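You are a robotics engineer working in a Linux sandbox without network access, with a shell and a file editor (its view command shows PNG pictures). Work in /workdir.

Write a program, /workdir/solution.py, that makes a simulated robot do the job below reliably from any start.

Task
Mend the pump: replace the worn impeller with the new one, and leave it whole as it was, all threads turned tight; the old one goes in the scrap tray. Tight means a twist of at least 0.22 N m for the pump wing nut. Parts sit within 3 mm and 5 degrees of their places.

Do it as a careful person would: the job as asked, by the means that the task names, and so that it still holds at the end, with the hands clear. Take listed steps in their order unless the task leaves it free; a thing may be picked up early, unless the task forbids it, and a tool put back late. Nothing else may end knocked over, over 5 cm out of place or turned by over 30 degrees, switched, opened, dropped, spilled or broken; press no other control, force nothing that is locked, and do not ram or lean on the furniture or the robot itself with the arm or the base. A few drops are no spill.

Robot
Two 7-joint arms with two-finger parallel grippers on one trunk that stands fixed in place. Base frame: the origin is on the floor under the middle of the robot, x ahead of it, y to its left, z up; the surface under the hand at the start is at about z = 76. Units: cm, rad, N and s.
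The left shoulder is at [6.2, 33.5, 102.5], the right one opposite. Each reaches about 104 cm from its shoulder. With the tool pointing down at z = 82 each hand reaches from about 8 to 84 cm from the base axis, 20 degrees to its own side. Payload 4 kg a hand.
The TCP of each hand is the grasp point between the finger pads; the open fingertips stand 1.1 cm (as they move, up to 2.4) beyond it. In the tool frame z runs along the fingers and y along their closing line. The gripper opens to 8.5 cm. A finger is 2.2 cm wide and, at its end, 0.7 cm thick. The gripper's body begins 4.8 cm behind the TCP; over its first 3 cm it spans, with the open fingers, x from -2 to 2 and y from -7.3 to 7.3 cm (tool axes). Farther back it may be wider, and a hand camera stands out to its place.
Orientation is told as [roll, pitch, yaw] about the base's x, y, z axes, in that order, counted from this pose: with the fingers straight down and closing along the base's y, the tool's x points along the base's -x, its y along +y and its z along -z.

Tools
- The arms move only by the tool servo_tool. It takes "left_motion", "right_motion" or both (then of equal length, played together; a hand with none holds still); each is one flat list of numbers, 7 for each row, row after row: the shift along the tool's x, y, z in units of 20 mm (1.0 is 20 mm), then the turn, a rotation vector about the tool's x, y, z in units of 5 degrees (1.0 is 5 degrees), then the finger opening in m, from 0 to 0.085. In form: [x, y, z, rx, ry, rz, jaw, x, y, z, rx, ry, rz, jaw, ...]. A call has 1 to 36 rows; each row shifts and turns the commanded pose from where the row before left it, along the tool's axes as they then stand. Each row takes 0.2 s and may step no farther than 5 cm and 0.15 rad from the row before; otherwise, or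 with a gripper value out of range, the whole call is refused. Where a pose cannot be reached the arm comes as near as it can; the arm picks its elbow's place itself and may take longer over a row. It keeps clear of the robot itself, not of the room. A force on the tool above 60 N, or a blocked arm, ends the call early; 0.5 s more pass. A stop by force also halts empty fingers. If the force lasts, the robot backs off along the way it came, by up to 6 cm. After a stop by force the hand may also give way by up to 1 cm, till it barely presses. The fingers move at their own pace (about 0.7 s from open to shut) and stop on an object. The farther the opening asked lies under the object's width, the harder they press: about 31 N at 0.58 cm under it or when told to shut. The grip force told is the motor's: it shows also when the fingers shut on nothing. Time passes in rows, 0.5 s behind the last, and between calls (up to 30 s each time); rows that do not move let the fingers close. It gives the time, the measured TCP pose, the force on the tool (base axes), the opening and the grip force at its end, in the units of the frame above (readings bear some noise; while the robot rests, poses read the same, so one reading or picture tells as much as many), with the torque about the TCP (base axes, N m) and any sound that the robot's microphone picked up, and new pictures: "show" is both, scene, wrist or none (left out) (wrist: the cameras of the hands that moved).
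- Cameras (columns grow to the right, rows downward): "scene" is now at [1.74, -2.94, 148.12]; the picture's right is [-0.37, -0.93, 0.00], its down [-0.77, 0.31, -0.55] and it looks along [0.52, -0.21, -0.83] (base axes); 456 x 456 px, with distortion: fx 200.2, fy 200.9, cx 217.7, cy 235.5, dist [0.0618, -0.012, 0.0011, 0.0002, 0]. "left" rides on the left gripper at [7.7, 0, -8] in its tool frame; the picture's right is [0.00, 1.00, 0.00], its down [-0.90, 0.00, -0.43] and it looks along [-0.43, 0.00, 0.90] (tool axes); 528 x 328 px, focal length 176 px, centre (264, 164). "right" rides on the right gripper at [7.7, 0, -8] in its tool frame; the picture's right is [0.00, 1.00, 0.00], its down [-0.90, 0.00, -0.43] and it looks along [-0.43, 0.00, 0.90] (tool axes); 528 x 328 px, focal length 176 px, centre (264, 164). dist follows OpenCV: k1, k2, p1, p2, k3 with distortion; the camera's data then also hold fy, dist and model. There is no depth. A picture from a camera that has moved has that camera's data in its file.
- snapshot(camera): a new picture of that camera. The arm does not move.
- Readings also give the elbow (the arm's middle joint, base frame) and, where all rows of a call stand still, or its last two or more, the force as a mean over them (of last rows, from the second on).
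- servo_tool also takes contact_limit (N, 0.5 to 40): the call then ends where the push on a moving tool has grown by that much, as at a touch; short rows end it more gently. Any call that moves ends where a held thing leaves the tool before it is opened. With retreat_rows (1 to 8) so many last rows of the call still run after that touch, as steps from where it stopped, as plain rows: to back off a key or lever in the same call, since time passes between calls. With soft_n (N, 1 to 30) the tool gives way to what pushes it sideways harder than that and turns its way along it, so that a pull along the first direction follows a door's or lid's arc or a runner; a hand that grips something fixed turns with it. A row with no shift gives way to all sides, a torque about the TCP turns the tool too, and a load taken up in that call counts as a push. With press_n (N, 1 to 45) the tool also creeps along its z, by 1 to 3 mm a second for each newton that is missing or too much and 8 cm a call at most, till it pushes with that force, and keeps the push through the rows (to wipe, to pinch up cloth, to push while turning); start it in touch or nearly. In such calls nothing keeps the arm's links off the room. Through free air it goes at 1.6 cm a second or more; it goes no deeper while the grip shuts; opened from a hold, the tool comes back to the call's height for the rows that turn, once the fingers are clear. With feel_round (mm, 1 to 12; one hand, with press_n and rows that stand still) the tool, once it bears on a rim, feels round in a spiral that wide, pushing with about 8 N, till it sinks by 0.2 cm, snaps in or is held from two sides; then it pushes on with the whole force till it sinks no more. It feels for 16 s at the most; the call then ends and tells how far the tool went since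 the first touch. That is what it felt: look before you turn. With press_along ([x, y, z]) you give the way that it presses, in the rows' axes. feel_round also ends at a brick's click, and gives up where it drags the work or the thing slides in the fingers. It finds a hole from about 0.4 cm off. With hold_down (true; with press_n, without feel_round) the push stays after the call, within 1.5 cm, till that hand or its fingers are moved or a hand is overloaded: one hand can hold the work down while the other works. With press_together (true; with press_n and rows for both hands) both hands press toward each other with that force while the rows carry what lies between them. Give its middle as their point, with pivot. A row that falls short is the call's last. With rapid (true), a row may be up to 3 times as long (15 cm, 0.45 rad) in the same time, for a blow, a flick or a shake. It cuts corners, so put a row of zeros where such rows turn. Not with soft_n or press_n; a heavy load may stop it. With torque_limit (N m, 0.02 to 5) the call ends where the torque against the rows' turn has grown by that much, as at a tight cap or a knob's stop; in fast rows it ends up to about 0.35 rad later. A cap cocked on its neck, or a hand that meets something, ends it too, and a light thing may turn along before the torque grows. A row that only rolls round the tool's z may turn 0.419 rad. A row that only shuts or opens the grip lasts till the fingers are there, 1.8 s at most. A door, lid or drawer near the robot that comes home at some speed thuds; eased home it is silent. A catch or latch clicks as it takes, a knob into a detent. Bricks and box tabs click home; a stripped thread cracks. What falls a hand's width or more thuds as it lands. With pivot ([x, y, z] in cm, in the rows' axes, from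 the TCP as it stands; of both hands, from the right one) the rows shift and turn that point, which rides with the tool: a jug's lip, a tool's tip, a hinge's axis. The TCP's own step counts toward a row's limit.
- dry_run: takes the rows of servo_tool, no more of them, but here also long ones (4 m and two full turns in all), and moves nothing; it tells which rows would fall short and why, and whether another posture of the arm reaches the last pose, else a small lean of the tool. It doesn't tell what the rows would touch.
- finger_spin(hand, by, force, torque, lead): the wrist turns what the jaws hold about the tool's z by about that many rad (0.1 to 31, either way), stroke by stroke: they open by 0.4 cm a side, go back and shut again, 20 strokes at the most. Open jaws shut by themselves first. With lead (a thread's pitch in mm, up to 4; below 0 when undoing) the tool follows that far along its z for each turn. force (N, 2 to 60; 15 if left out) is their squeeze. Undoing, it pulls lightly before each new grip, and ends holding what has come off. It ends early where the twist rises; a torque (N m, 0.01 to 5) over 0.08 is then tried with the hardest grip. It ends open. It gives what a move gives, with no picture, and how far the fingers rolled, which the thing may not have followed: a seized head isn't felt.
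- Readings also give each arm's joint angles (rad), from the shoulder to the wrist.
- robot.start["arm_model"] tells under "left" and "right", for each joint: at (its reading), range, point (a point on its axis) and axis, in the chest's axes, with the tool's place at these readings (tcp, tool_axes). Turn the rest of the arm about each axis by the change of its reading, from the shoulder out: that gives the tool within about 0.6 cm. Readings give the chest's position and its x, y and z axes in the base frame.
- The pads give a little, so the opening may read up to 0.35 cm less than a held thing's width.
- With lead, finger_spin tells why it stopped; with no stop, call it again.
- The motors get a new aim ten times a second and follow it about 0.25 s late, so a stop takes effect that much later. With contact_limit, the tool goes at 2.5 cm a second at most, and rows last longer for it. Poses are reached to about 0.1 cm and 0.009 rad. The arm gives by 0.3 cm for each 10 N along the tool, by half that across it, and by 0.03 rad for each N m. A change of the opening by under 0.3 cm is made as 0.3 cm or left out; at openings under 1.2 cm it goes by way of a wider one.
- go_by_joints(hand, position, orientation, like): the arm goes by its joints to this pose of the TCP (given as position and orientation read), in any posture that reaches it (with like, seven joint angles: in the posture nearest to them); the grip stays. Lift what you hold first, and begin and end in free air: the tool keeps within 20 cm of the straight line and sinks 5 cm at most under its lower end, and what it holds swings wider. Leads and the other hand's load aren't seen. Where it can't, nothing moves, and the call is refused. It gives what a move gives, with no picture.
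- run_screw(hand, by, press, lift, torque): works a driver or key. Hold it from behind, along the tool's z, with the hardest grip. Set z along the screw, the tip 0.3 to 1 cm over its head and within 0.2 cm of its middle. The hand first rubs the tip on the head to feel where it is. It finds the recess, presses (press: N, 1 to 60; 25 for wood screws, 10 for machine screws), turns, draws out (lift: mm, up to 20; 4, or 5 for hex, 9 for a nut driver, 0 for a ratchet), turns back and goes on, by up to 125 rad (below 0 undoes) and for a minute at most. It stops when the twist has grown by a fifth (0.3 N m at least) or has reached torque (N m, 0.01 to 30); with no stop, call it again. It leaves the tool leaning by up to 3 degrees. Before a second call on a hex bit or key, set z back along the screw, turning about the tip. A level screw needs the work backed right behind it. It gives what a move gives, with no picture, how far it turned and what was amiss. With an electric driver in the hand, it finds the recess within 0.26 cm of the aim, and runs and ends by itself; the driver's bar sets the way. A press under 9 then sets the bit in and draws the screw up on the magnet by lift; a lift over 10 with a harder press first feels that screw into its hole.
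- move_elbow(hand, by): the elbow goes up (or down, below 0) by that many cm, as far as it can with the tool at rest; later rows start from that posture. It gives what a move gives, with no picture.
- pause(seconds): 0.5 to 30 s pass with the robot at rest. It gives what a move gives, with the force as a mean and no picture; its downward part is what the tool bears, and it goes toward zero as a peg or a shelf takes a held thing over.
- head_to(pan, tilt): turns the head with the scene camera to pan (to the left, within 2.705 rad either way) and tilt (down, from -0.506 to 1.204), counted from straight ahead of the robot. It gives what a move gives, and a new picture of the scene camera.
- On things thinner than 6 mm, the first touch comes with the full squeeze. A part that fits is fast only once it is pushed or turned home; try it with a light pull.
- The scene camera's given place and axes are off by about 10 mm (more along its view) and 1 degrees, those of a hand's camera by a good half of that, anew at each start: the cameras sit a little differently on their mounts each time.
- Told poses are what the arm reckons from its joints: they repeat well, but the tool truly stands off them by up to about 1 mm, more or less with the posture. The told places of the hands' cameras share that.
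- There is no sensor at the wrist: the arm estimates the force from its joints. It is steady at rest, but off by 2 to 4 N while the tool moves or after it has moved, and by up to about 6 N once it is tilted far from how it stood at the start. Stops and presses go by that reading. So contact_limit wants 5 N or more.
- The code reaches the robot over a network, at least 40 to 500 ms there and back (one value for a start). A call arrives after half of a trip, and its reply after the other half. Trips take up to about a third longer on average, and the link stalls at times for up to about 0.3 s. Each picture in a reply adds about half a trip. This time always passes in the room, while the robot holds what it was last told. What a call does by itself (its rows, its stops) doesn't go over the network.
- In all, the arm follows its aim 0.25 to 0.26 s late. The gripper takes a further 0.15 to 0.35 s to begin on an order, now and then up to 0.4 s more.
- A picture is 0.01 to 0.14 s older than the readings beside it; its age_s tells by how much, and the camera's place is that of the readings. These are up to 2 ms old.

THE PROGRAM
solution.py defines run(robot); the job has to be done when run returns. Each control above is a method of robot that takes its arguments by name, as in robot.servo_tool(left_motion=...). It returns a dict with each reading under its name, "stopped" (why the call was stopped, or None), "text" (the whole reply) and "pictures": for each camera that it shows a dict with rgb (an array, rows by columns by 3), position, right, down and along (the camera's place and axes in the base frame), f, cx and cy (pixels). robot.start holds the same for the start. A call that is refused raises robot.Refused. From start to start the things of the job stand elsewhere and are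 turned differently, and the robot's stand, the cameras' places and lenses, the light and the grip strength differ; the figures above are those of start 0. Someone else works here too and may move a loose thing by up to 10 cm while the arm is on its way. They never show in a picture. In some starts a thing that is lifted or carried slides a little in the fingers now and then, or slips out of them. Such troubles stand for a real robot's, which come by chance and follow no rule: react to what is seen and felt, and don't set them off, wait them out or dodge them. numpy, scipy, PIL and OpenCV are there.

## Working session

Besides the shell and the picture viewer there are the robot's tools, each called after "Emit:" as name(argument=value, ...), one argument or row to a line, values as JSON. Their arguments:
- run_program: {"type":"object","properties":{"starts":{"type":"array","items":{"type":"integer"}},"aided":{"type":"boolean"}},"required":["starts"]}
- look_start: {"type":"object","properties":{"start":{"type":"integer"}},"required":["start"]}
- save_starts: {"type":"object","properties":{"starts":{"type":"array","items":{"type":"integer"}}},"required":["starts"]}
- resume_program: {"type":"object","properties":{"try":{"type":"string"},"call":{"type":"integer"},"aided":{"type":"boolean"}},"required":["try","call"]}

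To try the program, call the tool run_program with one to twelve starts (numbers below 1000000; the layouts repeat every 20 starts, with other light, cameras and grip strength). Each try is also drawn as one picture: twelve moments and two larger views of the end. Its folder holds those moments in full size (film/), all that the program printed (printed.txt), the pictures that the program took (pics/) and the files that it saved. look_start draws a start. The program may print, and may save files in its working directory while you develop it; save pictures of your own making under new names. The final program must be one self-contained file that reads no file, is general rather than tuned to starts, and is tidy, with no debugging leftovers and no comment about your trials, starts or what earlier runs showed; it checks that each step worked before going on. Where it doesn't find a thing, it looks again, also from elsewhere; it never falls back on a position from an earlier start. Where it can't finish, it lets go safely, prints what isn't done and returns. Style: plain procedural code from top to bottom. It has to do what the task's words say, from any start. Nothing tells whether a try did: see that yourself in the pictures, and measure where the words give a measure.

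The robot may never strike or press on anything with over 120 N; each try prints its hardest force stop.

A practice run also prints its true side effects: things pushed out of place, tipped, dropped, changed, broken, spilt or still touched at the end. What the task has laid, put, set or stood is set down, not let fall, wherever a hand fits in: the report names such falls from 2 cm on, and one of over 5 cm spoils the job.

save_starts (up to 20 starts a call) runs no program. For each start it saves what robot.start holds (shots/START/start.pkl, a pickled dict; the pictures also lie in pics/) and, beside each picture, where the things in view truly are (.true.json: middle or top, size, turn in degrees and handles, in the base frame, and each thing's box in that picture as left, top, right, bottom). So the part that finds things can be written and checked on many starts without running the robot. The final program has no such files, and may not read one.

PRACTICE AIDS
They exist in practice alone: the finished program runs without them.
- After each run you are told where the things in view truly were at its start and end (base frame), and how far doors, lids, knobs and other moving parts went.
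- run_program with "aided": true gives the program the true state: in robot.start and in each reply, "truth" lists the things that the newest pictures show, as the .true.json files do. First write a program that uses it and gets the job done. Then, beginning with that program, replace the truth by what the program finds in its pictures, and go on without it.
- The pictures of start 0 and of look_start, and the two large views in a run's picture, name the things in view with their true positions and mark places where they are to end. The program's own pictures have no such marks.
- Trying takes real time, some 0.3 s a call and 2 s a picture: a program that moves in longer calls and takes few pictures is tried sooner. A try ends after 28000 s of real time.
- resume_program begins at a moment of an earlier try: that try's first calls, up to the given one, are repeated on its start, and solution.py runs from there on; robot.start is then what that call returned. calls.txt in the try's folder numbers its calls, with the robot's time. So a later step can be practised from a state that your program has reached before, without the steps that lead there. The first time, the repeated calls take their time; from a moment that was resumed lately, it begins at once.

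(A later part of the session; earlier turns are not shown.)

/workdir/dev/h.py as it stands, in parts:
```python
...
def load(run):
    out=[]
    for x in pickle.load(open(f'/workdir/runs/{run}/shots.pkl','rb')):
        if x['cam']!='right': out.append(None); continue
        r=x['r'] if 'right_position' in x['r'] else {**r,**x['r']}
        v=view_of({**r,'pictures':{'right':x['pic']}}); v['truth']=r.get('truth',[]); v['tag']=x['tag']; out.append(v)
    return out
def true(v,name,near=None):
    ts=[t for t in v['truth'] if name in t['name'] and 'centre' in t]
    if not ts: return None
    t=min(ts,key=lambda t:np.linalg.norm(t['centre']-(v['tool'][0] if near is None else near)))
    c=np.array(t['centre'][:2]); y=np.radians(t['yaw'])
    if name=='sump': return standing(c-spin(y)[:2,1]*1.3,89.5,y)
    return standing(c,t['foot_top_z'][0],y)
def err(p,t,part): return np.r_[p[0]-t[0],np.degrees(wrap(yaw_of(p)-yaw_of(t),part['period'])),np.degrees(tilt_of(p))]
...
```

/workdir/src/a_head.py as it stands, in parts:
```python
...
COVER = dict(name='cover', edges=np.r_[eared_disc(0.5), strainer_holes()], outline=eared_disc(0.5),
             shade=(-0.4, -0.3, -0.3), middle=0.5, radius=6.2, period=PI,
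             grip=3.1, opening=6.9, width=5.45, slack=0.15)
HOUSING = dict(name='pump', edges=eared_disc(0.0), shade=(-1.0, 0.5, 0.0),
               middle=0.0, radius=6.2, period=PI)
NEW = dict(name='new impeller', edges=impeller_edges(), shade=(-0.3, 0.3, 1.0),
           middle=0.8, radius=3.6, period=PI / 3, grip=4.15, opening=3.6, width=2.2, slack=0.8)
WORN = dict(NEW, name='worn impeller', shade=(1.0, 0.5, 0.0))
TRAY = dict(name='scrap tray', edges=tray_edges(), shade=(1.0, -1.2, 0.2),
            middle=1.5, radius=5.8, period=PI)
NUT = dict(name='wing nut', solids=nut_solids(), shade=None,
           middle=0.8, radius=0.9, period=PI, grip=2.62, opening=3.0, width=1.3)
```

Emit:
run_program(
  starts=[0,11,2,7],
  aided=true,
)

```text
start 0: the program ran to its end; ended at 388 s after 125 calls; force stops 0; side effects: wj pu cover is still touched; picture: runs/014_start0/film.png
truly, at the start (base frame, cm): new impeller middle [39.8, -21.4, 77.4], turned -78.0 degrees; strainer cover middle [53.0, -17.5, 90.8], turned -90.0 degrees; pump wing nut middle [53.0, -10.7, 90.9], turned -90.0 degrees; pump wing nut middle [53.0, -24.3, 90.9], turned -90.0 degrees; scrap tray top [49.2, -40.5, 76.4], turned 88.0 degrees; plant label middle [74.2, 12.0, 122.8], turned -87.0 degrees; labels drawer middle [75.6, 9.2, 123.9], slid to 0.0 (shut 0.0, open 11.2); pump leaflet middle [73.9, 1.8, 89.3], turned -91.0 degrees; seed tin middle [73.3, 21.0, 123.4], turned -87.0 degrees; zinnia drawer middle [75.6, 9.2, 130.1], slid to 0.0 (shut 0.0, open 11.2); sunflower drawer middle [75.6, 19.7, 123.9], slid to 0.0 (shut 0.0, open 11.2); spare sump pump middle [54.3, -17.5, 83.4], turned -90.0 degrees; dill drawer middle [75.6, 9.2, 136.3], slid to -0.0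 (shut 0.0, open 11.2); seed tin middle [73.3, 21.0, 135.8], turned -91.0 degrees; can press ram middle [78.8, -25.0, 121.1], slid to -0.0 (shut 0.0, open 13.0); basil drawer middle [75.6, 19.7, 136.3], slid to -0.0 (shut 0.0, open 11.2)
truly, at the end (base frame, cm): new impeller middle [39.8, -21.4, 77.4], turned -78.0 degrees; strainer cover middle [52.1, 19.0, 95.2], turned -90.0 degrees; pump wing nut middle [50.9, -0.6, 76.9], turned -177.0 degrees; pump wing nut middle [51.0, 8.5, 76.9], turned 179.0 degrees; scrap tray top [49.2, -40.5, 76.4], turned 88.0 degrees; pump leaflet middle [73.9, 1.8, 89.3], turned -91.0 degrees; oily rag middle [58.0, 43.9, 76.7], its own corners [[45.7, 55.1, 76.5], [45.9, 34.3, 76.3], [69.6, 32.0, 76.3], [70.2, 55.7, 76.5]], 85% lying open; seed tin middle [73.3, 21.0, 123.4], turned -87.0 degrees; plant label middle [74.2, 12.0, 122.8], turned -87.0 degrees; plant label middle [74.2, 9.0, 122.8], turned -92.0 degrees; sunflower drawer middle [75.6, 19.7, 123.9], slid to 0.0 (shut 0.0, open 11.2); labels drawer middle [75.6, 9.2, 123.9], slid to 0.0 (shut 0.0, open 11.2); marigold drawer middle [75.6, 30.2, 123.9], slid to 0.0 (shut 0.0, open 11.2); seed tin middle [73.3, 21.0, 129.6], turned -88.0 degrees; spare sump pump middle [54.3, -17.5, 83.4], turned -90.0 degrees; seed tin middle [73.3, 10.5, 129.6], turned -90.0 degrees
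truly, parts that move: labels drawer slides from 0 (shut) to 112 (open) mm: 0 at the start, 0 to 0 on the way, 0 at the end; zinnia drawer slides from 0 (shut) to 112 (open) mm: 0 at the start, 0 to 0 on the way, 0 at the end; sunflower drawer slides from 0 (shut) to 112 (open) mm: 0 at the start, 0 to 0 on the way, 0 at the end; dill drawer slides from 0 (shut) to 112 (open) mm: -0 at the start, -0 to -0 on the way, -0 at the end; can press ram slides from 0 (shut) to 130 (open) mm: -0 at the start, -0 to -0 on the way, -0 at the end; basil drawer slides from 0 (shut) to 112 (open) mm: -0 at the start, -0 to -0 on the way, -0 at the end; can press lever turns from 0 (shut) to 130 (open) degrees: -0 at the start, -0 to -0 on the way, -0 at the end; marigold drawer slides from 0 (shut) to 112 (open) mm: 0 at the start, 0 to 0 on the way, 0 at the end
Not done: the arm could not follow: out of reach

start 11: the program ran to its end; ended at 485 s after 187 calls; force stops 0; side effects: none; picture: runs/014_start11/film.png
truly, at the start (base frame, cm): new impeller middle [39.6, -21.7, 77.4], turned -60.0 degrees; strainer cover middle [53.0, -17.5, 90.8], turned -90.0 degrees; pump wing nut middle [53.0, -10.7, 90.9], turned -90.0 degrees; pump wing nut middle [53.0, -24.3, 90.9], turned -90.0 degrees; scrap tray top [73.3, -27.8, 76.4], turned -90.0 degrees; spare sump pump middle [54.3, -17.5, 83.4], turned -90.0 degrees; labels drawer middle [75.6, 9.2, 123.9], slid to 0.0 (shut 0.0, open 11.2); pump leaflet middle [73.6, 6.5, 89.3], turned -90.0 degrees; zinnia drawer middle [75.6, 9.2, 130.1], slid to 0.0 (shut 0.0, open 11.2); sunflower drawer middle [75.6, 19.7, 123.9], slid to 0.0 (shut 0.0, open 11.2); can press ram middle [78.8, -25.0, 121.1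], slid to -0.0 (shut 0.0, open 13.0); seed tin middle [73.3, 10.6, 135.8], turned -87.0 degrees; seed tin middle [73.3, 21.1, 129.6], turned -88.0 degrees; dill drawer middle [75.6, 9.2, 136.3], slid to -0.0 (shut 0.0, open 11.2); aster drawer middle [75.6, 19.7, 130.1], slid to -0.0 (shut 0.0, open 11.2); seed tin middle [73.3, 21.1, 135.8], turned -91.0 degrees
truly, at the end (base frame, cm): new impeller middle [39.6, -21.7, 77.4], turned -60.0 degrees; strainer cover middle [50.9, 14.1, 77.3], turned -90.0 degrees; pump wing nut middle [51.0, -34.3, 76.9], turned -180.0 degrees; pump wing nut middle [51.1, -0.5, 76.9], turned -180.0 degrees; worn impeller middle [61.8, -35.3, 77.4], turned -33.0 degrees; scrap tray top [73.3, -27.8, 76.4], turned -90.0 degrees; spare sump pump middle [54.3, -17.5, 83.4], turned -90.0 degrees; scrap tray middle [73.3, -27.8, 77.1], turned -90.0 degrees; pump leaflet middle [73.6, 6.5, 89.3], turned -90.0 degrees; seed tin middle [73.3, 42.1, 123.4], turned -92.0 degrees; seed tin middle [73.3, 31.6, 123.4], turned -91.0 degrees; poppy drawer middle [75.6, 40.8, 123.9], slid to -0.0 (shut 0.0, open 11.2); can press ram middle [78.8, -25.0, 121.1], slid to -0.0 (shut 0.0, open 13.0); seed tin middle [73.3, 31.6, 129.6], turned -92.0 degrees; marigold drawer middle [75.6, 30.3, 123.9], slid to 0.0 (shut 0.0, open 11.2); oily rag middle [58.0, 43.9, 76.7], its own corners [[45.7, 55.1, 76.5], [45.9, 34.3, 76.3], [69.6, 32.0, 76.3], [70.2, 55.7, 76.5]], 85% lying open
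truly, parts that move: labels drawer slides from 0 (shut) to 112 (open) mm: 0 at the start, 0 to 0 on the way, 0 at the end; zinnia drawer slides from 0 (shut) to 112 (open) mm: 0 at the start, 0 to 0 on the way, 0 at the end; sunflower drawer slides from 0 (shut) to 112 (open) mm: 0 at the start, 0 to 0 on the way, 0 at the end; can press ram slides from 0 (shut) to 130 (open) mm: -0 at the start, -0 to -0 on the way, -0 at the end; dill drawer slides from 0 (shut) to 112 (open) mm: -0 at the start, -0 to -0 on the way, -0 at the end; aster drawer slides from 0 (shut) to 112 (open) mm: -0 at the start, -0 to -0 on the way, -0 at the end; poppy drawer slides from 0 (shut) to 112 (open) mm: -0 at the start, -0 to -0 on the way, -0 at the end; marigold drawer slides from 0 (shut) to 112 (open) mm: 0 at the start, 0 to 0 on the way, 0 at the end
Not done: scrap worn impeller failed again and again

start 2: the program ran to its end; ended at 985 s after 379 calls; force stops 0; side effects: none; picture: runs/014_start2/film.png
truly, at the start (base frame, cm): new impeller middle [38.8, -35.6, 77.4], turned 56.0 degrees; strainer cover middle [53.0, -27.5, 90.8], turned -90.0 degrees; pump wing nut middle [53.0, -20.7, 90.9], turned -90.0 degrees; pump wing nut middle [53.0, -34.3, 90.9], turned -90.0 degrees; scrap tray top [54.2, -48.6, 76.4], turned -93.0 degrees; labels drawer middle [75.6, -0.8, 123.9], slid to 0.0 (shut 0.0, open 11.2); seed tin middle [73.3, 11.0, 123.4], turned -87.0 degrees; sunflower drawer middle [75.6, 9.7, 123.9], slid to 0.0 (shut 0.0, open 11.2); seed tin middle [73.3, 0.5, 129.6], turned -90.0 degrees; pump leaflet middle [73.8, -4.8, 89.3], turned -91.0 degrees; zinnia drawer middle [75.6, -0.8, 130.1], slid to 0.0 (shut 0.0, open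 11.2); aster drawer middle [75.6, 9.7, 130.1], slid to -0.0 (shut 0.0, open 11.2); dill drawer middle [75.6, -0.8, 136.3], slid to -0.0 (shut 0.0, open 11.2); spare sump pump middle [54.3, -27.5, 83.4], turned -90.0 degrees; scrap tray middle [54.2, -48.6, 77.1], turned -93.0 degrees; can press ram middle [78.8, -35.0, 121.1], slid to -0.0 (shut 0.0, open 13.0)
truly, at the end (base frame, cm): new impeller middle [53.2, -27.4, 88.7], turned -91.0 degrees; strainer cover middle [53.2, -27.4, 90.8], turned -91.0 degrees; pump wing nut middle [53.2, -20.6, 90.9], turned -70.0 degrees; pump wing nut middle [53.1, -34.2, 90.9], turned -79.0 degrees; worn impeller middle [54.2, -48.6, 77.8], turned -90.0 degrees; scrap tray top [54.2, -48.6, 76.4], turned -93.0 degrees; spare sump pump middle [54.4, -27.5, 83.4], turned -91.0 degrees; scrap tray middle [54.2, -48.6, 77.1], turned -93.0 degrees; can press ram middle [78.8, -35.0, 121.1], slid to -0.0 (shut 0.0, open 13.0); oily rag middle [58.0, 33.9, 76.7], its own corners [[45.7, 45.1, 76.5], [45.9, 24.3, 76.3], [69.6, 22.0, 76.3], [70.2, 45.7, 76.5]], 85% lying open; pump leaflet middle [73.8, -4.8, 89.3], turned -91.0 degrees; plant label middle [74.2, -1.0, 122.8], turned -92.0 degrees
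truly, parts that move: labels drawer slides from 0 (shut) to 112 (open) mm: 0 at the start, 0 to 0 on the way, 0 at the end; sunflower drawer slides from 0 (shut) to 112 (open) mm: 0 at the start, 0 to 0 on the way, 0 at the end; zinnia drawer slides from 0 (shut) to 112 (open) mm: 0 at the start, 0 to 0 on the way, 0 at the end; aster drawer slides from 0 (shut) to 112 (open) mm: -0 at the start, -0 to -0 on the way, -0 at the end; dill drawer slides from 0 (shut) to 112 (open) mm: -0 at the start, -0 to -0 on the way, -0 at the end; can press ram slides from 0 (shut) to 130 (open) mm: -0 at the start, -0 to -0 on the way, -0 at the end; boot dryer timer dial turns from 0 (shut) to 120 (open) degrees: 0 at the start, 0 to 0 on the way, 0 at the end
The pump is mended.

start 7: the program ran to its end; ended at 727 s after 287 calls; force stops 0; side effects: none; picture: runs/014_start7/film.png
truly, at the start (base frame, cm): new impeller middle [47.0, -2.9, 77.4], turned 24.0 degrees; strainer cover middle [53.0, -17.5, 90.8], turned -90.0 degrees; pump wing nut middle [53.0, -10.7, 90.9], turned -90.0 degrees; pump wing nut middle [53.0, -24.3, 90.9], turned -90.0 degrees; scrap tray top [55.0, -39.2, 76.4], turned -115.0 degrees; labels drawer middle [75.6, 9.2, 123.9], slid to 0.0 (shut 0.0, open 11.2); seed tin middle [73.3, 21.0, 123.4], turned -87.0 degrees; zinnia drawer middle [75.6, 9.2, 130.1], slid to 0.0 (shut 0.0, open 11.2); sunflower drawer middle [75.6, 19.7, 123.9], slid to 0.0 (shut 0.0, open 11.2); can press ram middle [78.8, -25.0, 121.1], slid to -0.0 (shut 0.0, open 13.0); spare sump pump middle [54.3, -17.5, 83.4], turned -90.0 degrees
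truly, at the end (base frame, cm): new impeller middle [53.2, -17.6, 88.7], turned 30.0 degrees; strainer cover middle [53.2, -17.6, 90.8], turned -91.0 degrees; pump wing nut middle [53.2, -10.8, 90.9], turned 2.0 degrees; pump wing nut middle [55.6, -2.7, 76.9], turned -171.0 degrees; worn impeller middle [54.8, -39.6, 77.8], turned -90.0 degrees; scrap tray top [55.0, -39.2, 76.4], turned -115.0 degrees; spare sump pump middle [54.4, -17.6, 83.4], turned -91.0 degrees; pump leaflet middle [73.7, 5.2, 89.3], turned -88.0 degrees; scrap tray middle [55.0, -39.2, 77.1], turned -115.0 degrees; marigold drawer middle [75.6, 30.2, 123.9], slid to 0.0 (shut 0.0, open 11.2); can press ram middle [78.8, -25.0, 121.1], slid to -0.0 (shut 0.0, open 13.0); oily rag middle [58.0, 43.9, 76.7], its own corners [[45.7, 55.1, 76.5], [45.9, 34.3, 76.3], [69.6, 32.0, 76.3], [70.2, 55.7, 76.5]], 85% lying open; plant label middle [74.2, 9.0, 122.8], turned -92.0 degrees; seed tin middle [73.3, 21.0, 123.4], turned -87.0 degrees; plant label middle [74.2, 12.0, 122.8], turned -87.0 degrees; labels drawer middle [75.6, 9.2, 123.9], slid to 0.0 (shut 0.0, open 11.2)
truly, parts that move: labels drawer slides from 0 (shut) to 112 (open) mm: 0 at the start, 0 to 0 on the way, 0 at the end; zinnia drawer slides from 0 (shut) to 112 (open) mm: 0 at the start, 0 to 0 on the way, 0 at the end; sunflower drawer slides from 0 (shut) to 112 (open) mm: 0 at the start, 0 to 0 on the way, 0 at the end; can press ram slides from 0 (shut) to 130 (open) mm: -0 at the start, -0 to -0 on the way, -0 at the end; marigold drawer slides from 0 (shut) to 112 (open) mm: 0 at the start, 0 to 0 on the way, 0 at the end; boot dryer timer dial turns from 0 (shut) to 120 (open) degrees: 0 at the start, 0 to 0 on the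 way, 0 at the end
t):
  File "solution.py", line 984, in run
    try: _run(Spy(robot))
         ~~~~^^^^^^^^^^^^
  File "solution.py", line 950, in run
    until_done(put_on_nut, side)
    ~~~~~~~~~~^^^^^^^^^^^^^^^^^^
  File "solution.py", line 750, in until_done
    if step(*arguments):
       ~~~~^^^^^^^^^^^^
  File "solution.py", line 869, in put_on_nut
    start_nut(side, fetch(NUT))
                    ~~~~~^^^^^
  File "solution.py", line 691, in fetch
    pose = find(part, places[0], clear_yaw(places[0][0], (-PI / 2, -PI, -3 * PI / 2)))
                      ~~~~~~^^^
IndexError: list index out of range
```

```bash
cd /workdir; for s in 0 11 7; do echo == $s; grep -v '^      c' runs/014_start$s/log.txt | grep -E -v ' (spot|cal|held|nut on|pull|stroke|tray|seated) ' | cut -c1-150 | head -24; done; echo; tail -4 runs/014_start0/log.txt; echo; grep -n -B7 -A3 -m1 SLIPPED runs/014_start11/log.txt | cut -c1-230; echo;  grep -n -B6 -A2 -m1 SLIPPED runs/014_start7/log.txt | cut -c1-230
```

```text
== 0
45 mount [ 0.12 -0.19  1.81 -0.    0.01 -0.  ] 0.152257362242416 7
181 free after 12
331 free after 12
== 11
41 mount [-0.19  0.44 -0.69 -0.   -0.   -0.01] 0.19329191705694787 7
169 free after 12
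179 SLIPPED take_off_nut [51.05, -34.43, 91.07] 0.0
304 free after 12
428 SLIPPED scrap_worn_impeller [60.97, -36.32, 97.92] 0.0
441 SLIPPED scrap_worn_impeller [53.1, -17.48, 91.75] 0.0
451 SLIPPED scrap_worn_impeller [52.98, -17.54, 91.78] 0.0
462 SLIPPED scrap_worn_impeller [53.03, -17.45, 91.78] 0.0
472 SLIPPED scrap_worn_impeller [53.07, -17.51, 91.77] 0.0
483 SLIPPED scrap_worn_impeller [52.97, -17.52, 91.77] 0.0
== 7
45 mount [-0.45  0.32  0.39  0.01  0.01 -0.  ] 0.17696179195310024 7
184 free after 13
331 free after 12
337 SLIPPED take_off_nut [55.89, -0.59, 96.89] 0.0
438 SLIPPED put_in_new_impeller [47.0, -2.86, 84.23] 3.61
477 seat new impeller 0 0.04
516 seat cover 0 0.0
567 start 0 0.28 [ 0.04 -0.03  2.5 ]
703   felt 0.08 1.37
705   felt 0.02 1.41
707   felt 0.03 1.44
709   felt 0.15 1.48
711   felt 0.11 1.48
713   felt 0.26 1.48
715   felt 0.2 1.48
717   felt 0.38 1.48
725 SLIPPED put_on_nut [53.24, -10.65, 92.74] 3.38
Traceback (most recent call last):
  File "solution.py", line 984, in run
    try: _run(Spy(robot))
         ~~~~^^^^^^^^^^^^
  File "solution.py", line 950, in run
    until_done(put_on_nut, side)
    ~~~~~~~~~~^^^^^^^^^^^^^^^^^^

      c123 t383 [53.03, -17.58, 96.56] [0.002, -0.003, -3.122] F[ 2  1 -2] T-0.19 w5.45 q[ 0.2 -0.1 -0.4]  
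      c124 t384 [53.03, -17.57, 96.58] [0.002, -0.003, -3.122] F[ 2  1 -2] T-0.15 w5.45 q[ 0.2 -0.1 -0.4]  
384    held #21 cover [ 52.93 -17.58  93.47] 91.2 1.3 q0.93
      c125 t388 [52.13, 18.98, 96.92] [-0.001, 0.024, -3.14] F[ 1 -1 -1] T-0.15 w5.45 q[ 0.8 -0.1 -0.8]  
76-169  pull 0.52 -2.0
77-169 free after 12
78-      c57 t171 [53.01, -10.72, 96.64] [-0.005, -0.005, -1.194] F[ 0 -1 -1] T-0.07 w1.28 q[-0.1 -1.3  0.9]  
79-      c58 t171 [53.02, -10.73, 96.59] [-0.005, -0.005, -1.194] F[ 0 -1 -1] T-0.07 w1.28 q[-0.1 -1.3  0.9]  
80-171    held #12 wing nut [ 53.07 -10.81  94.05] -71.4 0.4 q0.57
81-      c59 t176 [51.07, -34.4, 96.99] [-0.004, -0.007, -3.14] F[ 1 -1  0] T0.02 w1.28 q[-0.6 -0.9 -0.4]  
82-      c60 t179 [51.05, -34.43, 91.07] [-0.005, -0.009, -3.14] F[ 2 -1  1] T0.1 w0.0 q[-0.6 -0.9 -0.4] stopped in row 12 (right hand): the held thing left the tool; the commanded ['heard: thud']
83:179 SLIPPED take_off_nut [51.05, -34.43, 91.07] 0.0
84-      c61 t180 [51.05, -34.42, 91.08] [-0.005, -0.009, -3.14] F[ 2 -1  1] T0.1 w4.44 q[-0.6 -0.9 -0.4]  
85-      c62 t182 [53.03, -17.44, 98.03] [0.002, 0.0, -3.142] F[ 1 -1 -1] T-0.13 w4.44 q[-0.2 -0.9 -0.7]  
86-      c63 t183 [53.0, -17.45, 98.01] [0.002, 0.0, -3.142] F[ 1 -1 -1] T-0.13 w4.44 q[-0.2 -0.9 -0.7]  

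135-331  pull 0.54 0.3
136-331 free after 12
137-      c104 t332 [53.03, -24.3, 96.78] [0.005, -0.002, -1.196] F[0 1 0] T-0.41 w1.29 q[-0.5 -1.5  1. ]  
138-      c105 t333 [53.02, -24.29, 96.73] [0.004, -0.002, -1.196] F[0 1 0] T-0.41 w1.29 q[-0.5 -1.5  1. ]  
139-333    held #16 wing nut [ 52.91 -24.13  94.33] -69.4 0.2 q0.65
140-      c106 t337 [55.89, -0.59, 96.89] [0.005, -0.002, -3.14] F[0 1 1] T-0.09 w0.0 q[ 0.2 -1.  -1. ] stopped in row 16 (right hand): the held thing left the tool; the commanded ['heard: thud']
141:337 SLIPPED take_off_nut [55.89, -0.59, 96.89] 0.0
142-      c107 t339 [55.9, -0.56, 96.9] [0.003, 0.0, -3.14] F[0 2 0] T-0.04 w4.41 q[ 0.2 -1.  -1. ]  
143-      c108 t341 [53.04, -17.5, 98.05] [0.0, 0.0, 3.135] F[0 1 0] T-0.2 w4.41 q[-0.2 -1.1 -0.8]  
```

```bash
cd /workdir; grep -E 'stroke|felt|open|start|seat' runs/014_start2/log.txt | grep -v spot | cut -c1-70 | awk '{printf "%s |", $0} END{print ""}' | sed 's/  */ /g; s/stroke //g; s/False/F/g'; echo; grep -E 'stroke' runs/014_start7/log.txt | tail -3; grep -h pull runs/014_start*/log.txt | awk '{printf "%s/%s ", $3,$4}'; echo; grep -B2 -m1 'SLIPPED put_in' runs/014_start7/log.txt | cut -c1-150
cat > dev/ev.py <<'E'
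exec(open('/workdir/dev/h.py').read())
import glob
P={p['name']:p for p in (COVER,HOUSING,NEW,WORN,TRAY,NUT)}; TN={'cover':'cover','pump':'sump','new impeller':'new','worn impeller':'worn','scrap tray':'tray','wing nut':'nut'}
def load2(run):
    V=load(run); S=pickle.load(open(f'/workdir/runs/{run}/shots.pkl','rb'))
    for v,s in zip(V,S): v['held']=P.get(s['held']); v['mount']=s['mount']; v['r']=s['r']
    return V,pickle.load(open(f'/workdir/runs/{run}/notes.pkl','rb'))
if __name__=='__main__' and len(sys.argv)>1:
    G={}
    for d in sorted(glob.glob(f'/workdir/runs/{sys.argv[1]}_*')):
        V,N=load2(d.split('/')[-1])
        for n in N:
            v=V[n['shot']]; t=true(v,TN[n['part']],n['pose'][0])
            if t is None or n['tag']=='cal': continue
            e=err(n['pose'],t,P[n['part']]); e[:2]=(v['tool'][1].T@np.r_[e[:2],0])[:2]
            G.setdefault((n['tag'],n['part']),[]).append((np.r_[e,n['quality']],d[-2:].strip('t')+'#%d'%n['shot']))
    for k,l in G.items():
        a=np.array([x for x,_ in l]); print(k,len(a),'med',np.median(a,0),'max',abs(a[:,:5]).max(0),'minq %.2f'%a[:,5].min())
        for x,w in l:
            if np.hypot(*x[:2])>0.22 or x[5]<0.5: print('     ',w,x)
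E
python3 dev/ev.py 014
```

```text
495 seat new impeller 0 0.02 |500 seated #34 new impeller [ 53.02 -27.48 87.33] -90.0 0.3 q0.89 |541 seat cover 0 0.01 |593 start 0 0.29 [ 0.1 -0.04 2.5 ] |613 0 F 0.04 -0.01 1.33 -4.34 |623 1 F -0.02 0.02 1.33 -4.35 |633 2 F -0.01 0.05 1.28 -4.35 |644 3 F 0.03 0.01 1.33 -4.35 |656 4 F -0.17 0.1 1.33 -4.35 |667 5 F -0.01 0.07 1.33 -4.35 |678 6 F 0.01 -0.06 1.28 -4.34 |688 7 F -0.02 -0.02 1.28 -4.35 |699 8 F -0.08 -0.03 1.28 -4.35 |709 9 F 0.03 0.05 1.28 -4.35 |720 10 True -0.1 -0.1 1.33 -3.91 |722 felt 0.16 1.33 |724 felt 0.3 1.36 |726 felt 0.36 1.39 |728 felt 0.3 1.45 |731 felt 0.25 1.48 |733 felt 0.28 1.48 |735 felt 0.3 1.48 |738 felt 0.35 1.48 |748 11 True 0.03 0.07 1.48 -1.61 |749 felt 0.07 1.48 |751 felt 0.21 1.57 |754 felt 0.36 1.57 |756 felt 0.52 1.59 |759 open -0.05 |824 start 0 -0.06 [ 0.06 -0.07 2.69] |844 0 F 0.09 0.01 1.28 -4.35 |854 1 F -0.07 -0.05 1.33 -4.35 |865 2 F -0.11 0.07 1.28 -4.35 |877 3 F -0.09 0.0 1.33 -4.35 |888 4 F 0.06 0.0 1.33 -4.34 |898 5 F -0.1 -0.04 1.33 -4.35 |909 6 F 0.05 0.06 1.33 -4.34 |919 7 F -0.05 -0.05 1.33 -4.35 |930 8 F -0.09 0.01 1.28 -4.35 |940 9 F -0.16 -0.1 1.33 -4.35 |951 10 F -0.01 0.3 1.51 -4.34 |959 11 True -0.07 -0.12 1.48 -1.42 |961 felt -0.02 1.48 |963 felt 0.05 1.48 |965 felt 0.32 1.51 |968 felt 0.42 1.51 |971 open -0.02 |

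683  stroke 9 False -0.08 -0.12 1.33 -4.35
694  stroke 10 False -0.12 -0.13 1.29 -4.35
702  stroke 11 True -0.08 -0.02 1.37 -2.38
0.0/-6.5 0.01/-5.1 0.01/-5.6 0.15/-0.8 0.41/-1.1 0.01/-3.4 0.01/-3.8 0.0/-2.8 0.3/-0.2 0.58/0.7 0.01/-3.6 0.0/-3.6 0.01/-3.5 0.22/-1.4 0.52/-2.0 0.0/-4.1 0.0/-4.8 0.01/-3.2 0.18/-0.8 0.49/-1.3 0.0/-4.8 0.0/-4.5 0.0/-8.0 0.18/-2.2 0.53/-2.5 0.0/-3.3 0.0/-4.5 0.01/-8.6 0.12/0.7 0.47/0.4 0.0/-1.1 0.0/0.9 0.0/-2.9 0.0/-3.9 0.0/-1.7 0.08/0.7 0.22/0.7 0.53/0.3 -0.01/-2.6 0.0/-3.1 0.0/-2.7 0.23/0.8 0.54/0.3 0.0/-0.8 
      c154 t438 [47.0, -2.86, 84.23] [0.004, -0.003, -2.724] F[0 1 1] T0.14 w3.61 q[ 0.5 -0.2 -0.3]  
438    spot #29 new impeller [47.56 -2.51 76.  ] 16.9 0.0 q0.00
438 SLIPPED put_in_new_impeller [47.0, -2.86, 84.23] 3.61
('spot', 'cover') 42 med [ 0.03 -0.02 -0.03  0.14  0.07  0.95] max [ 3.87  3.3   1.61 87.1   1.28] minq 0.15
      0#0 [ -3.87  -3.3    0.55 -87.1    0.42   0.15]
      0#1 [ 0.61 -0.34  1.46 -0.06  0.34  0.97]
      0#2 [ 0.64 -0.26  1.61 -0.11  0.16  0.92]
      11#0 [ 0.16  0.35 -0.96 -0.22  0.51  0.97]
      11#1 [ 0.26  0.34 -0.71 -1.09  1.28  0.78]
      2#0 [ 0.3   0.01 -0.45  0.34  0.25  0.94]
      2#1 [ 0.28 -0.07 -0.42  0.58  0.33  0.92]
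      7#0 [ 0.35  0.36  0.11 -0.3   0.47  0.96]
      7#1 [ 0.38  0.35  0.21 -0.26  0.3   0.93]
('spot', 'scrap tray') 9 med [-0.01 -0.05 -0.03  0.23  0.03  0.75] max [0.2  0.19 0.07 0.66 0.07] minq 0.61
      0#10 [-0.2  -0.19  0.    0.05  0.03  0.75]
('spot', 'new impeller') 18 med [-0.01  0.   -0.   -0.18  0.02  0.71] max [34.96 17.68  0.02 22.55  0.16] minq 0.00
      0#10 [-12.96   4.66  -0.    22.55   0.02   0.24]
      11#9 [-14.29   4.51  -0.    -0.57   0.01   0.24]
      2#9 [-34.96  17.48   0.01 -18.97   0.16   0.24]
      2#10 [ 3.24  2.73 -0.    5.56  0.04  0.22]
      7#9 [ -8.76 -14.53  -0.   -16.59   0.04   0.17]
      7#10 [-10.68  17.68  -0.    -0.77   0.02   0.19]
      7#29 [ 4.47  7.57  0.   -6.13  0.    0.  ]
('nut on', 'wing nut') 12 med [ 0.18 -0.03  0.28  0.46  0.01  0.57] max [ 6.48 13.78 14.24 36.35  0.01] minq 0.00
      0#12 [ 0.27 -0.02  0.34 10.18  0.01  0.59]
      11#11 [ 0.17 -0.    0.4   1.29  0.    0.41]
      11#13 [ -0.21 -13.78   0.2  -28.68   0.     0.  ]
      2#15 [ 0.32  0.01  0.43 10.46  0.01  0.55]
      2#57 [0.3  0.23 0.54 3.13 0.01 0.46]
      7#12 [ 0.23 -0.21  0.16 10.28  0.01  0.5 ]
      7#17 [ 6.48 -9.34 14.24 36.35  0.01  0.29]
('held', 'wing nut') 23 med [ 0.03  0.01  0.06 -0.21  0.67  0.68] max [0.2  0.22 0.26 5.   2.35] minq 0.53
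      7#13 [-0.13  0.22  0.14 -0.64  0.81  0.72]
('held', 'cover') 11 med [0.04 0.01 0.03 0.14 0.26 0.92] max [0.07 0.13 0.1  0.65 1.25] minq 0.88
('spot', 'pump') 14 med [ 0.02  0.01 -0.1  -0.04  0.05  0.95] max [0.06 0.11 0.11 0.31 0.06] minq 0.85
('held', 'worn impeller') 3 med [ 0.08 -0.04  0.05  0.62  0.62  0.57] max [0.1  0.11 0.11 0.87 0.63] minq 0.55
('tray', 'scrap tray') 5 med [-0.73  0.09 -0.03  0.39  0.01  0.86] max [0.78 0.11 0.08 0.63 0.11] minq 0.86
      11#25 [-0.73  0.09 -0.01  0.35  0.11  0.86]
      11#27 [-0.78  0.09 -0.03  0.41  0.1   0.86]
      11#29 [-0.77  0.11 -0.03  0.63  0.01  0.86]
('held', 'new impeller') 4 med [ 0.1  -0.03  0.05  0.45  0.35  0.76] max [0.15 0.09 0.11 0.72 0.63] minq 0.70
('seated', 'new impeller') 2 med [ 0.09 -0.07  0.04  0.42  0.23  0.9 ] max [0.17 0.13 0.06 0.83 0.26] minq 0.89
('spot', 'wing nut') 10 med [-0.01 -0.04  0.   -0.49  0.01  0.7 ] max [0.25 0.18 0.01 2.3  0.02] minq 0.50
      2#41 [ 0.25 -0.04  0.   -0.46  0.02  0.57]
```

```bash
cd /workdir; ls; ls src dev runs; cat dev/build.sh; cat src/a_head.py
```

```text
__pycache__
dev
pics
runs
shots
solution.py
src
start0
dev:
a.png
b.png
build.sh
c.png
dump.py
e1.py
e10.py
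e11.py
e2.py
e3.py
e4.py
e5.py
e6.py
e7.py
e8.py
e9.py
ev.py
h.py
img
kin.py
lib0.py
lib1.py
m0.npy
mont.py
summ.py
t1.py
t2.py
t3.py
t4.py
tri.py
v0.py

runs:
002_start0
003_start0
004_start0
005_start0
006_start0
006_start11
006_start12
006_start14
006_start17
006_start2
007_start0
008_start0
009_start0
010_start0
011_start0
012_start1
012_start4
013_start4
014_start0
014_start11
014_start2
014_start7

src:
a_head.py
b_see.py
c_move.py
d_job.py
z_dev.py
cd /workdir; cat src/a_head.py src/b_see.py src/c_move.py src/d_job.py src/z_dev.py > solution.py; python3 -m pyflakes solution.py 2>/dev/null || python3 -m py_compile solution.py
"""Mend the pump with the right arm: take off the wing nuts and the cover, swap the impeller,
and close the pump again. Parts are found by fitting their edges to the hand camera's pictures.

Lengths are in cm and angles in rad. A pose is a pair (position, rotation matrix); a part's own
frame has its origin in the middle of its foot and z up.
"""
import cv2
import numpy as np
from scipy.ndimage import map_coordinates
from scipy.optimize import least_squares
from scipy.spatial.transform import Rotation

PI = np.pi
UP = np.array([0.0, 0.0, 1.0])
DOWN = np.diag([-1.0, 1.0, -1.0])       # the tool's axes when it points down at yaw 0
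CAMERA = np.array([7.68, 0.0, -8.0])    # the hand camera's told place in the tool frame
FINGERTIP = 2.45                        # how far the nearly shut fingers reach beyond the TCP
BENCH = 76.0

# The pump, with heights counted from the bench.
SEAT = 11.3                             # the impeller's foot
RIM = 13.5                              # the cover's foot
PLATE = 14.0                            # a tight nut's foot
STUD_TOP = 14.8
STUD = 6.8                              # from the pump's axis to each stud

state = {}


class Trouble(Exception):
    """The job cannot go on."""


class Slipped(Exception):
    """The part is no longer where the hand had it."""


# ---------------------------------------------------------------- geometry

def spin(angle):
    return Rotation.from_rotvec([0, 0, angle]).as_matrix()


def turn(vector):
    return Rotation.from_rotvec(vector).as_matrix()


def wrap(angle, period, middle=0.0):
    """The angle, changed by whole periods to lie nearest to middle."""
    return middle + (angle - middle + period / 2) % period - period / 2


def yaw_of(pose):
    return np.arctan2(pose[1][1, 0] - pose[1][0, 1], pose[1][0, 0] + pose[1][1, 1])


def tilt_of(pose):
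    return np.arccos(np.clip(pose[1][2, 2], -1, 1))


def apart(a, b):
    """The level distance between two points."""
    return np.hypot(a[0] - b[0], a[1] - b[1])


def standing(point, z, yaw=0.0):
    return np.array([point[0], point[1], z]), spin(yaw)


def chain(a, b):
    return a[0] + a[1] @ b[0], a[1] @ b[1]


def inverse(pose):
    return -pose[1].T @ pose[0], pose[1].T


def place(pose, points):
    return points @ pose[1].T + pose[0]


# ---------------------------------------------------------------- the parts' shapes
# An edge point is [x, y, z, outward normal (3), z of the outline where its wall faces the
# camera]; the last is NaN where the outline is then of no use.

def arc(centre, radius, count, start=0.0, end=2 * PI, facing=None):
    angle = start + (np.arange(count) + 0.5) / count * (end - start)
    out = np.c_[np.cos(angle), np.sin(angle), 0 * angle]
    return np.c_[centre + radius * out, out, np.full(count, centre[2] if facing is None else facing)]


def eared_disc(z):
    half = [arc([0, 0, z], 6.19, 30, 0.22, PI - 0.22, np.nan),
            arc([STUD, 0, z], 1.08, 18, -1.7, 1.7, np.nan)]
    half = np.concatenate(half)
    return np.concatenate([half, half * [-1, -1, 1, -1, -1, 1, 1]])


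def strainer_holes():
    return np.concatenate([arc(spin(2 * PI * k / count) @ [radius, 0, 2.6], 0.17, 6)
                           for radius, count in ((0.8, 6), (1.7, 12)) for k in range(count)])


def impeller_edges():
    radius = np.linspace(1.5, 3.35, 9)
    edges = [arc([0, 0, 2.8], 1.11, 24), arc([0, 0, 0.4], 3.61, 42, facing=0.0)]
    for vane in range(6):
        angle = vane * PI / 3 - 0.572 + 0.375 * (radius - 2.3)
        out = np.c_[np.cos(angle), np.sin(angle), 0 * angle]
        across = np.cross(UP, out) - 0.375 * radius[:, None] * out
        across /= np.linalg.norm(across, axis=1)[:, None]
        for side in (across, -across):
            edges.append(np.c_[radius[:, None] * out + 1.5 * UP + 0.155 * side, side, 1.5 + 0 * radius])
    return np.concatenate(edges)


def tray_edges():
    along = np.linspace(-0.8, 0.8, 14)
    half = ([[6.5 * a, 5.25, 2.2, 0, 1, 0, 0] for a in along]
            + [[6.5, 5.25 * a, 2.2, 1, 0, 0, 0] for a in along])
    return np.concatenate([half, np.array(half) * [-1, -1, 1, -1, -1, 1, 1]])


def nut_solids():
    """The corners of the nut's convex pieces: the hub and the two wings."""
    hub = np.concatenate([arc([0, 0, z], 0.68, 20)[:, :3] for z in (0, 0.85)])
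    profile = [(0.5, 0.1), (1.35, 0.62), (1.72, 1.3), (1.56, 1.72), (1.22, 1.78), (0.5, 0.85)]
    wing = np.array([[x, y, z] for x, z in profile for y in (-0.18, 0.18)])
    return [hub, wing, wing * [-1, 1, 1]]


# shade: the mix of red, green and blue in which the part stands out; middle and radius: its
# blob in a picture; period: its symmetry; grip: the TCP's height over its foot; opening and
# width: the jaws before and after they shut on it.
COVER = dict(name='cover', edges=np.r_[eared_disc(0.5), strainer_holes()], outline=eared_disc(0.5),
             shade=(-0.4, -0.3, -0.3), middle=0.5, radius=6.2, period=PI,
             grip=3.1, opening=6.9, width=5.45, slack=0.15)
HOUSING = dict(name='pump', edges=eared_disc(0.0), shade=(-1.0, 0.5, 0.0),
               middle=0.0, radius=6.2, period=PI)
NEW = dict(name='new impeller', edges=impeller_edges(), shade=(-0.3, 0.3, 1.0),
           middle=0.8, radius=3.6, period=PI / 3, grip=4.15, opening=3.6, width=2.2, slack=0.8)
WORN = dict(NEW, name='worn impeller', shade=(1.0, 0.5, 0.0))
TRAY = dict(name='scrap tray', edges=tray_edges(), shade=(1.0, -1.2, 0.2),
            middle=1.5, radius=5.8, period=PI)
NUT = dict(name='wing nut', solids=nut_solids(), shade=None,
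           middle=0.8, radius=0.9, period=PI, grip=2.62, opening=3.0, width=1.3)
```

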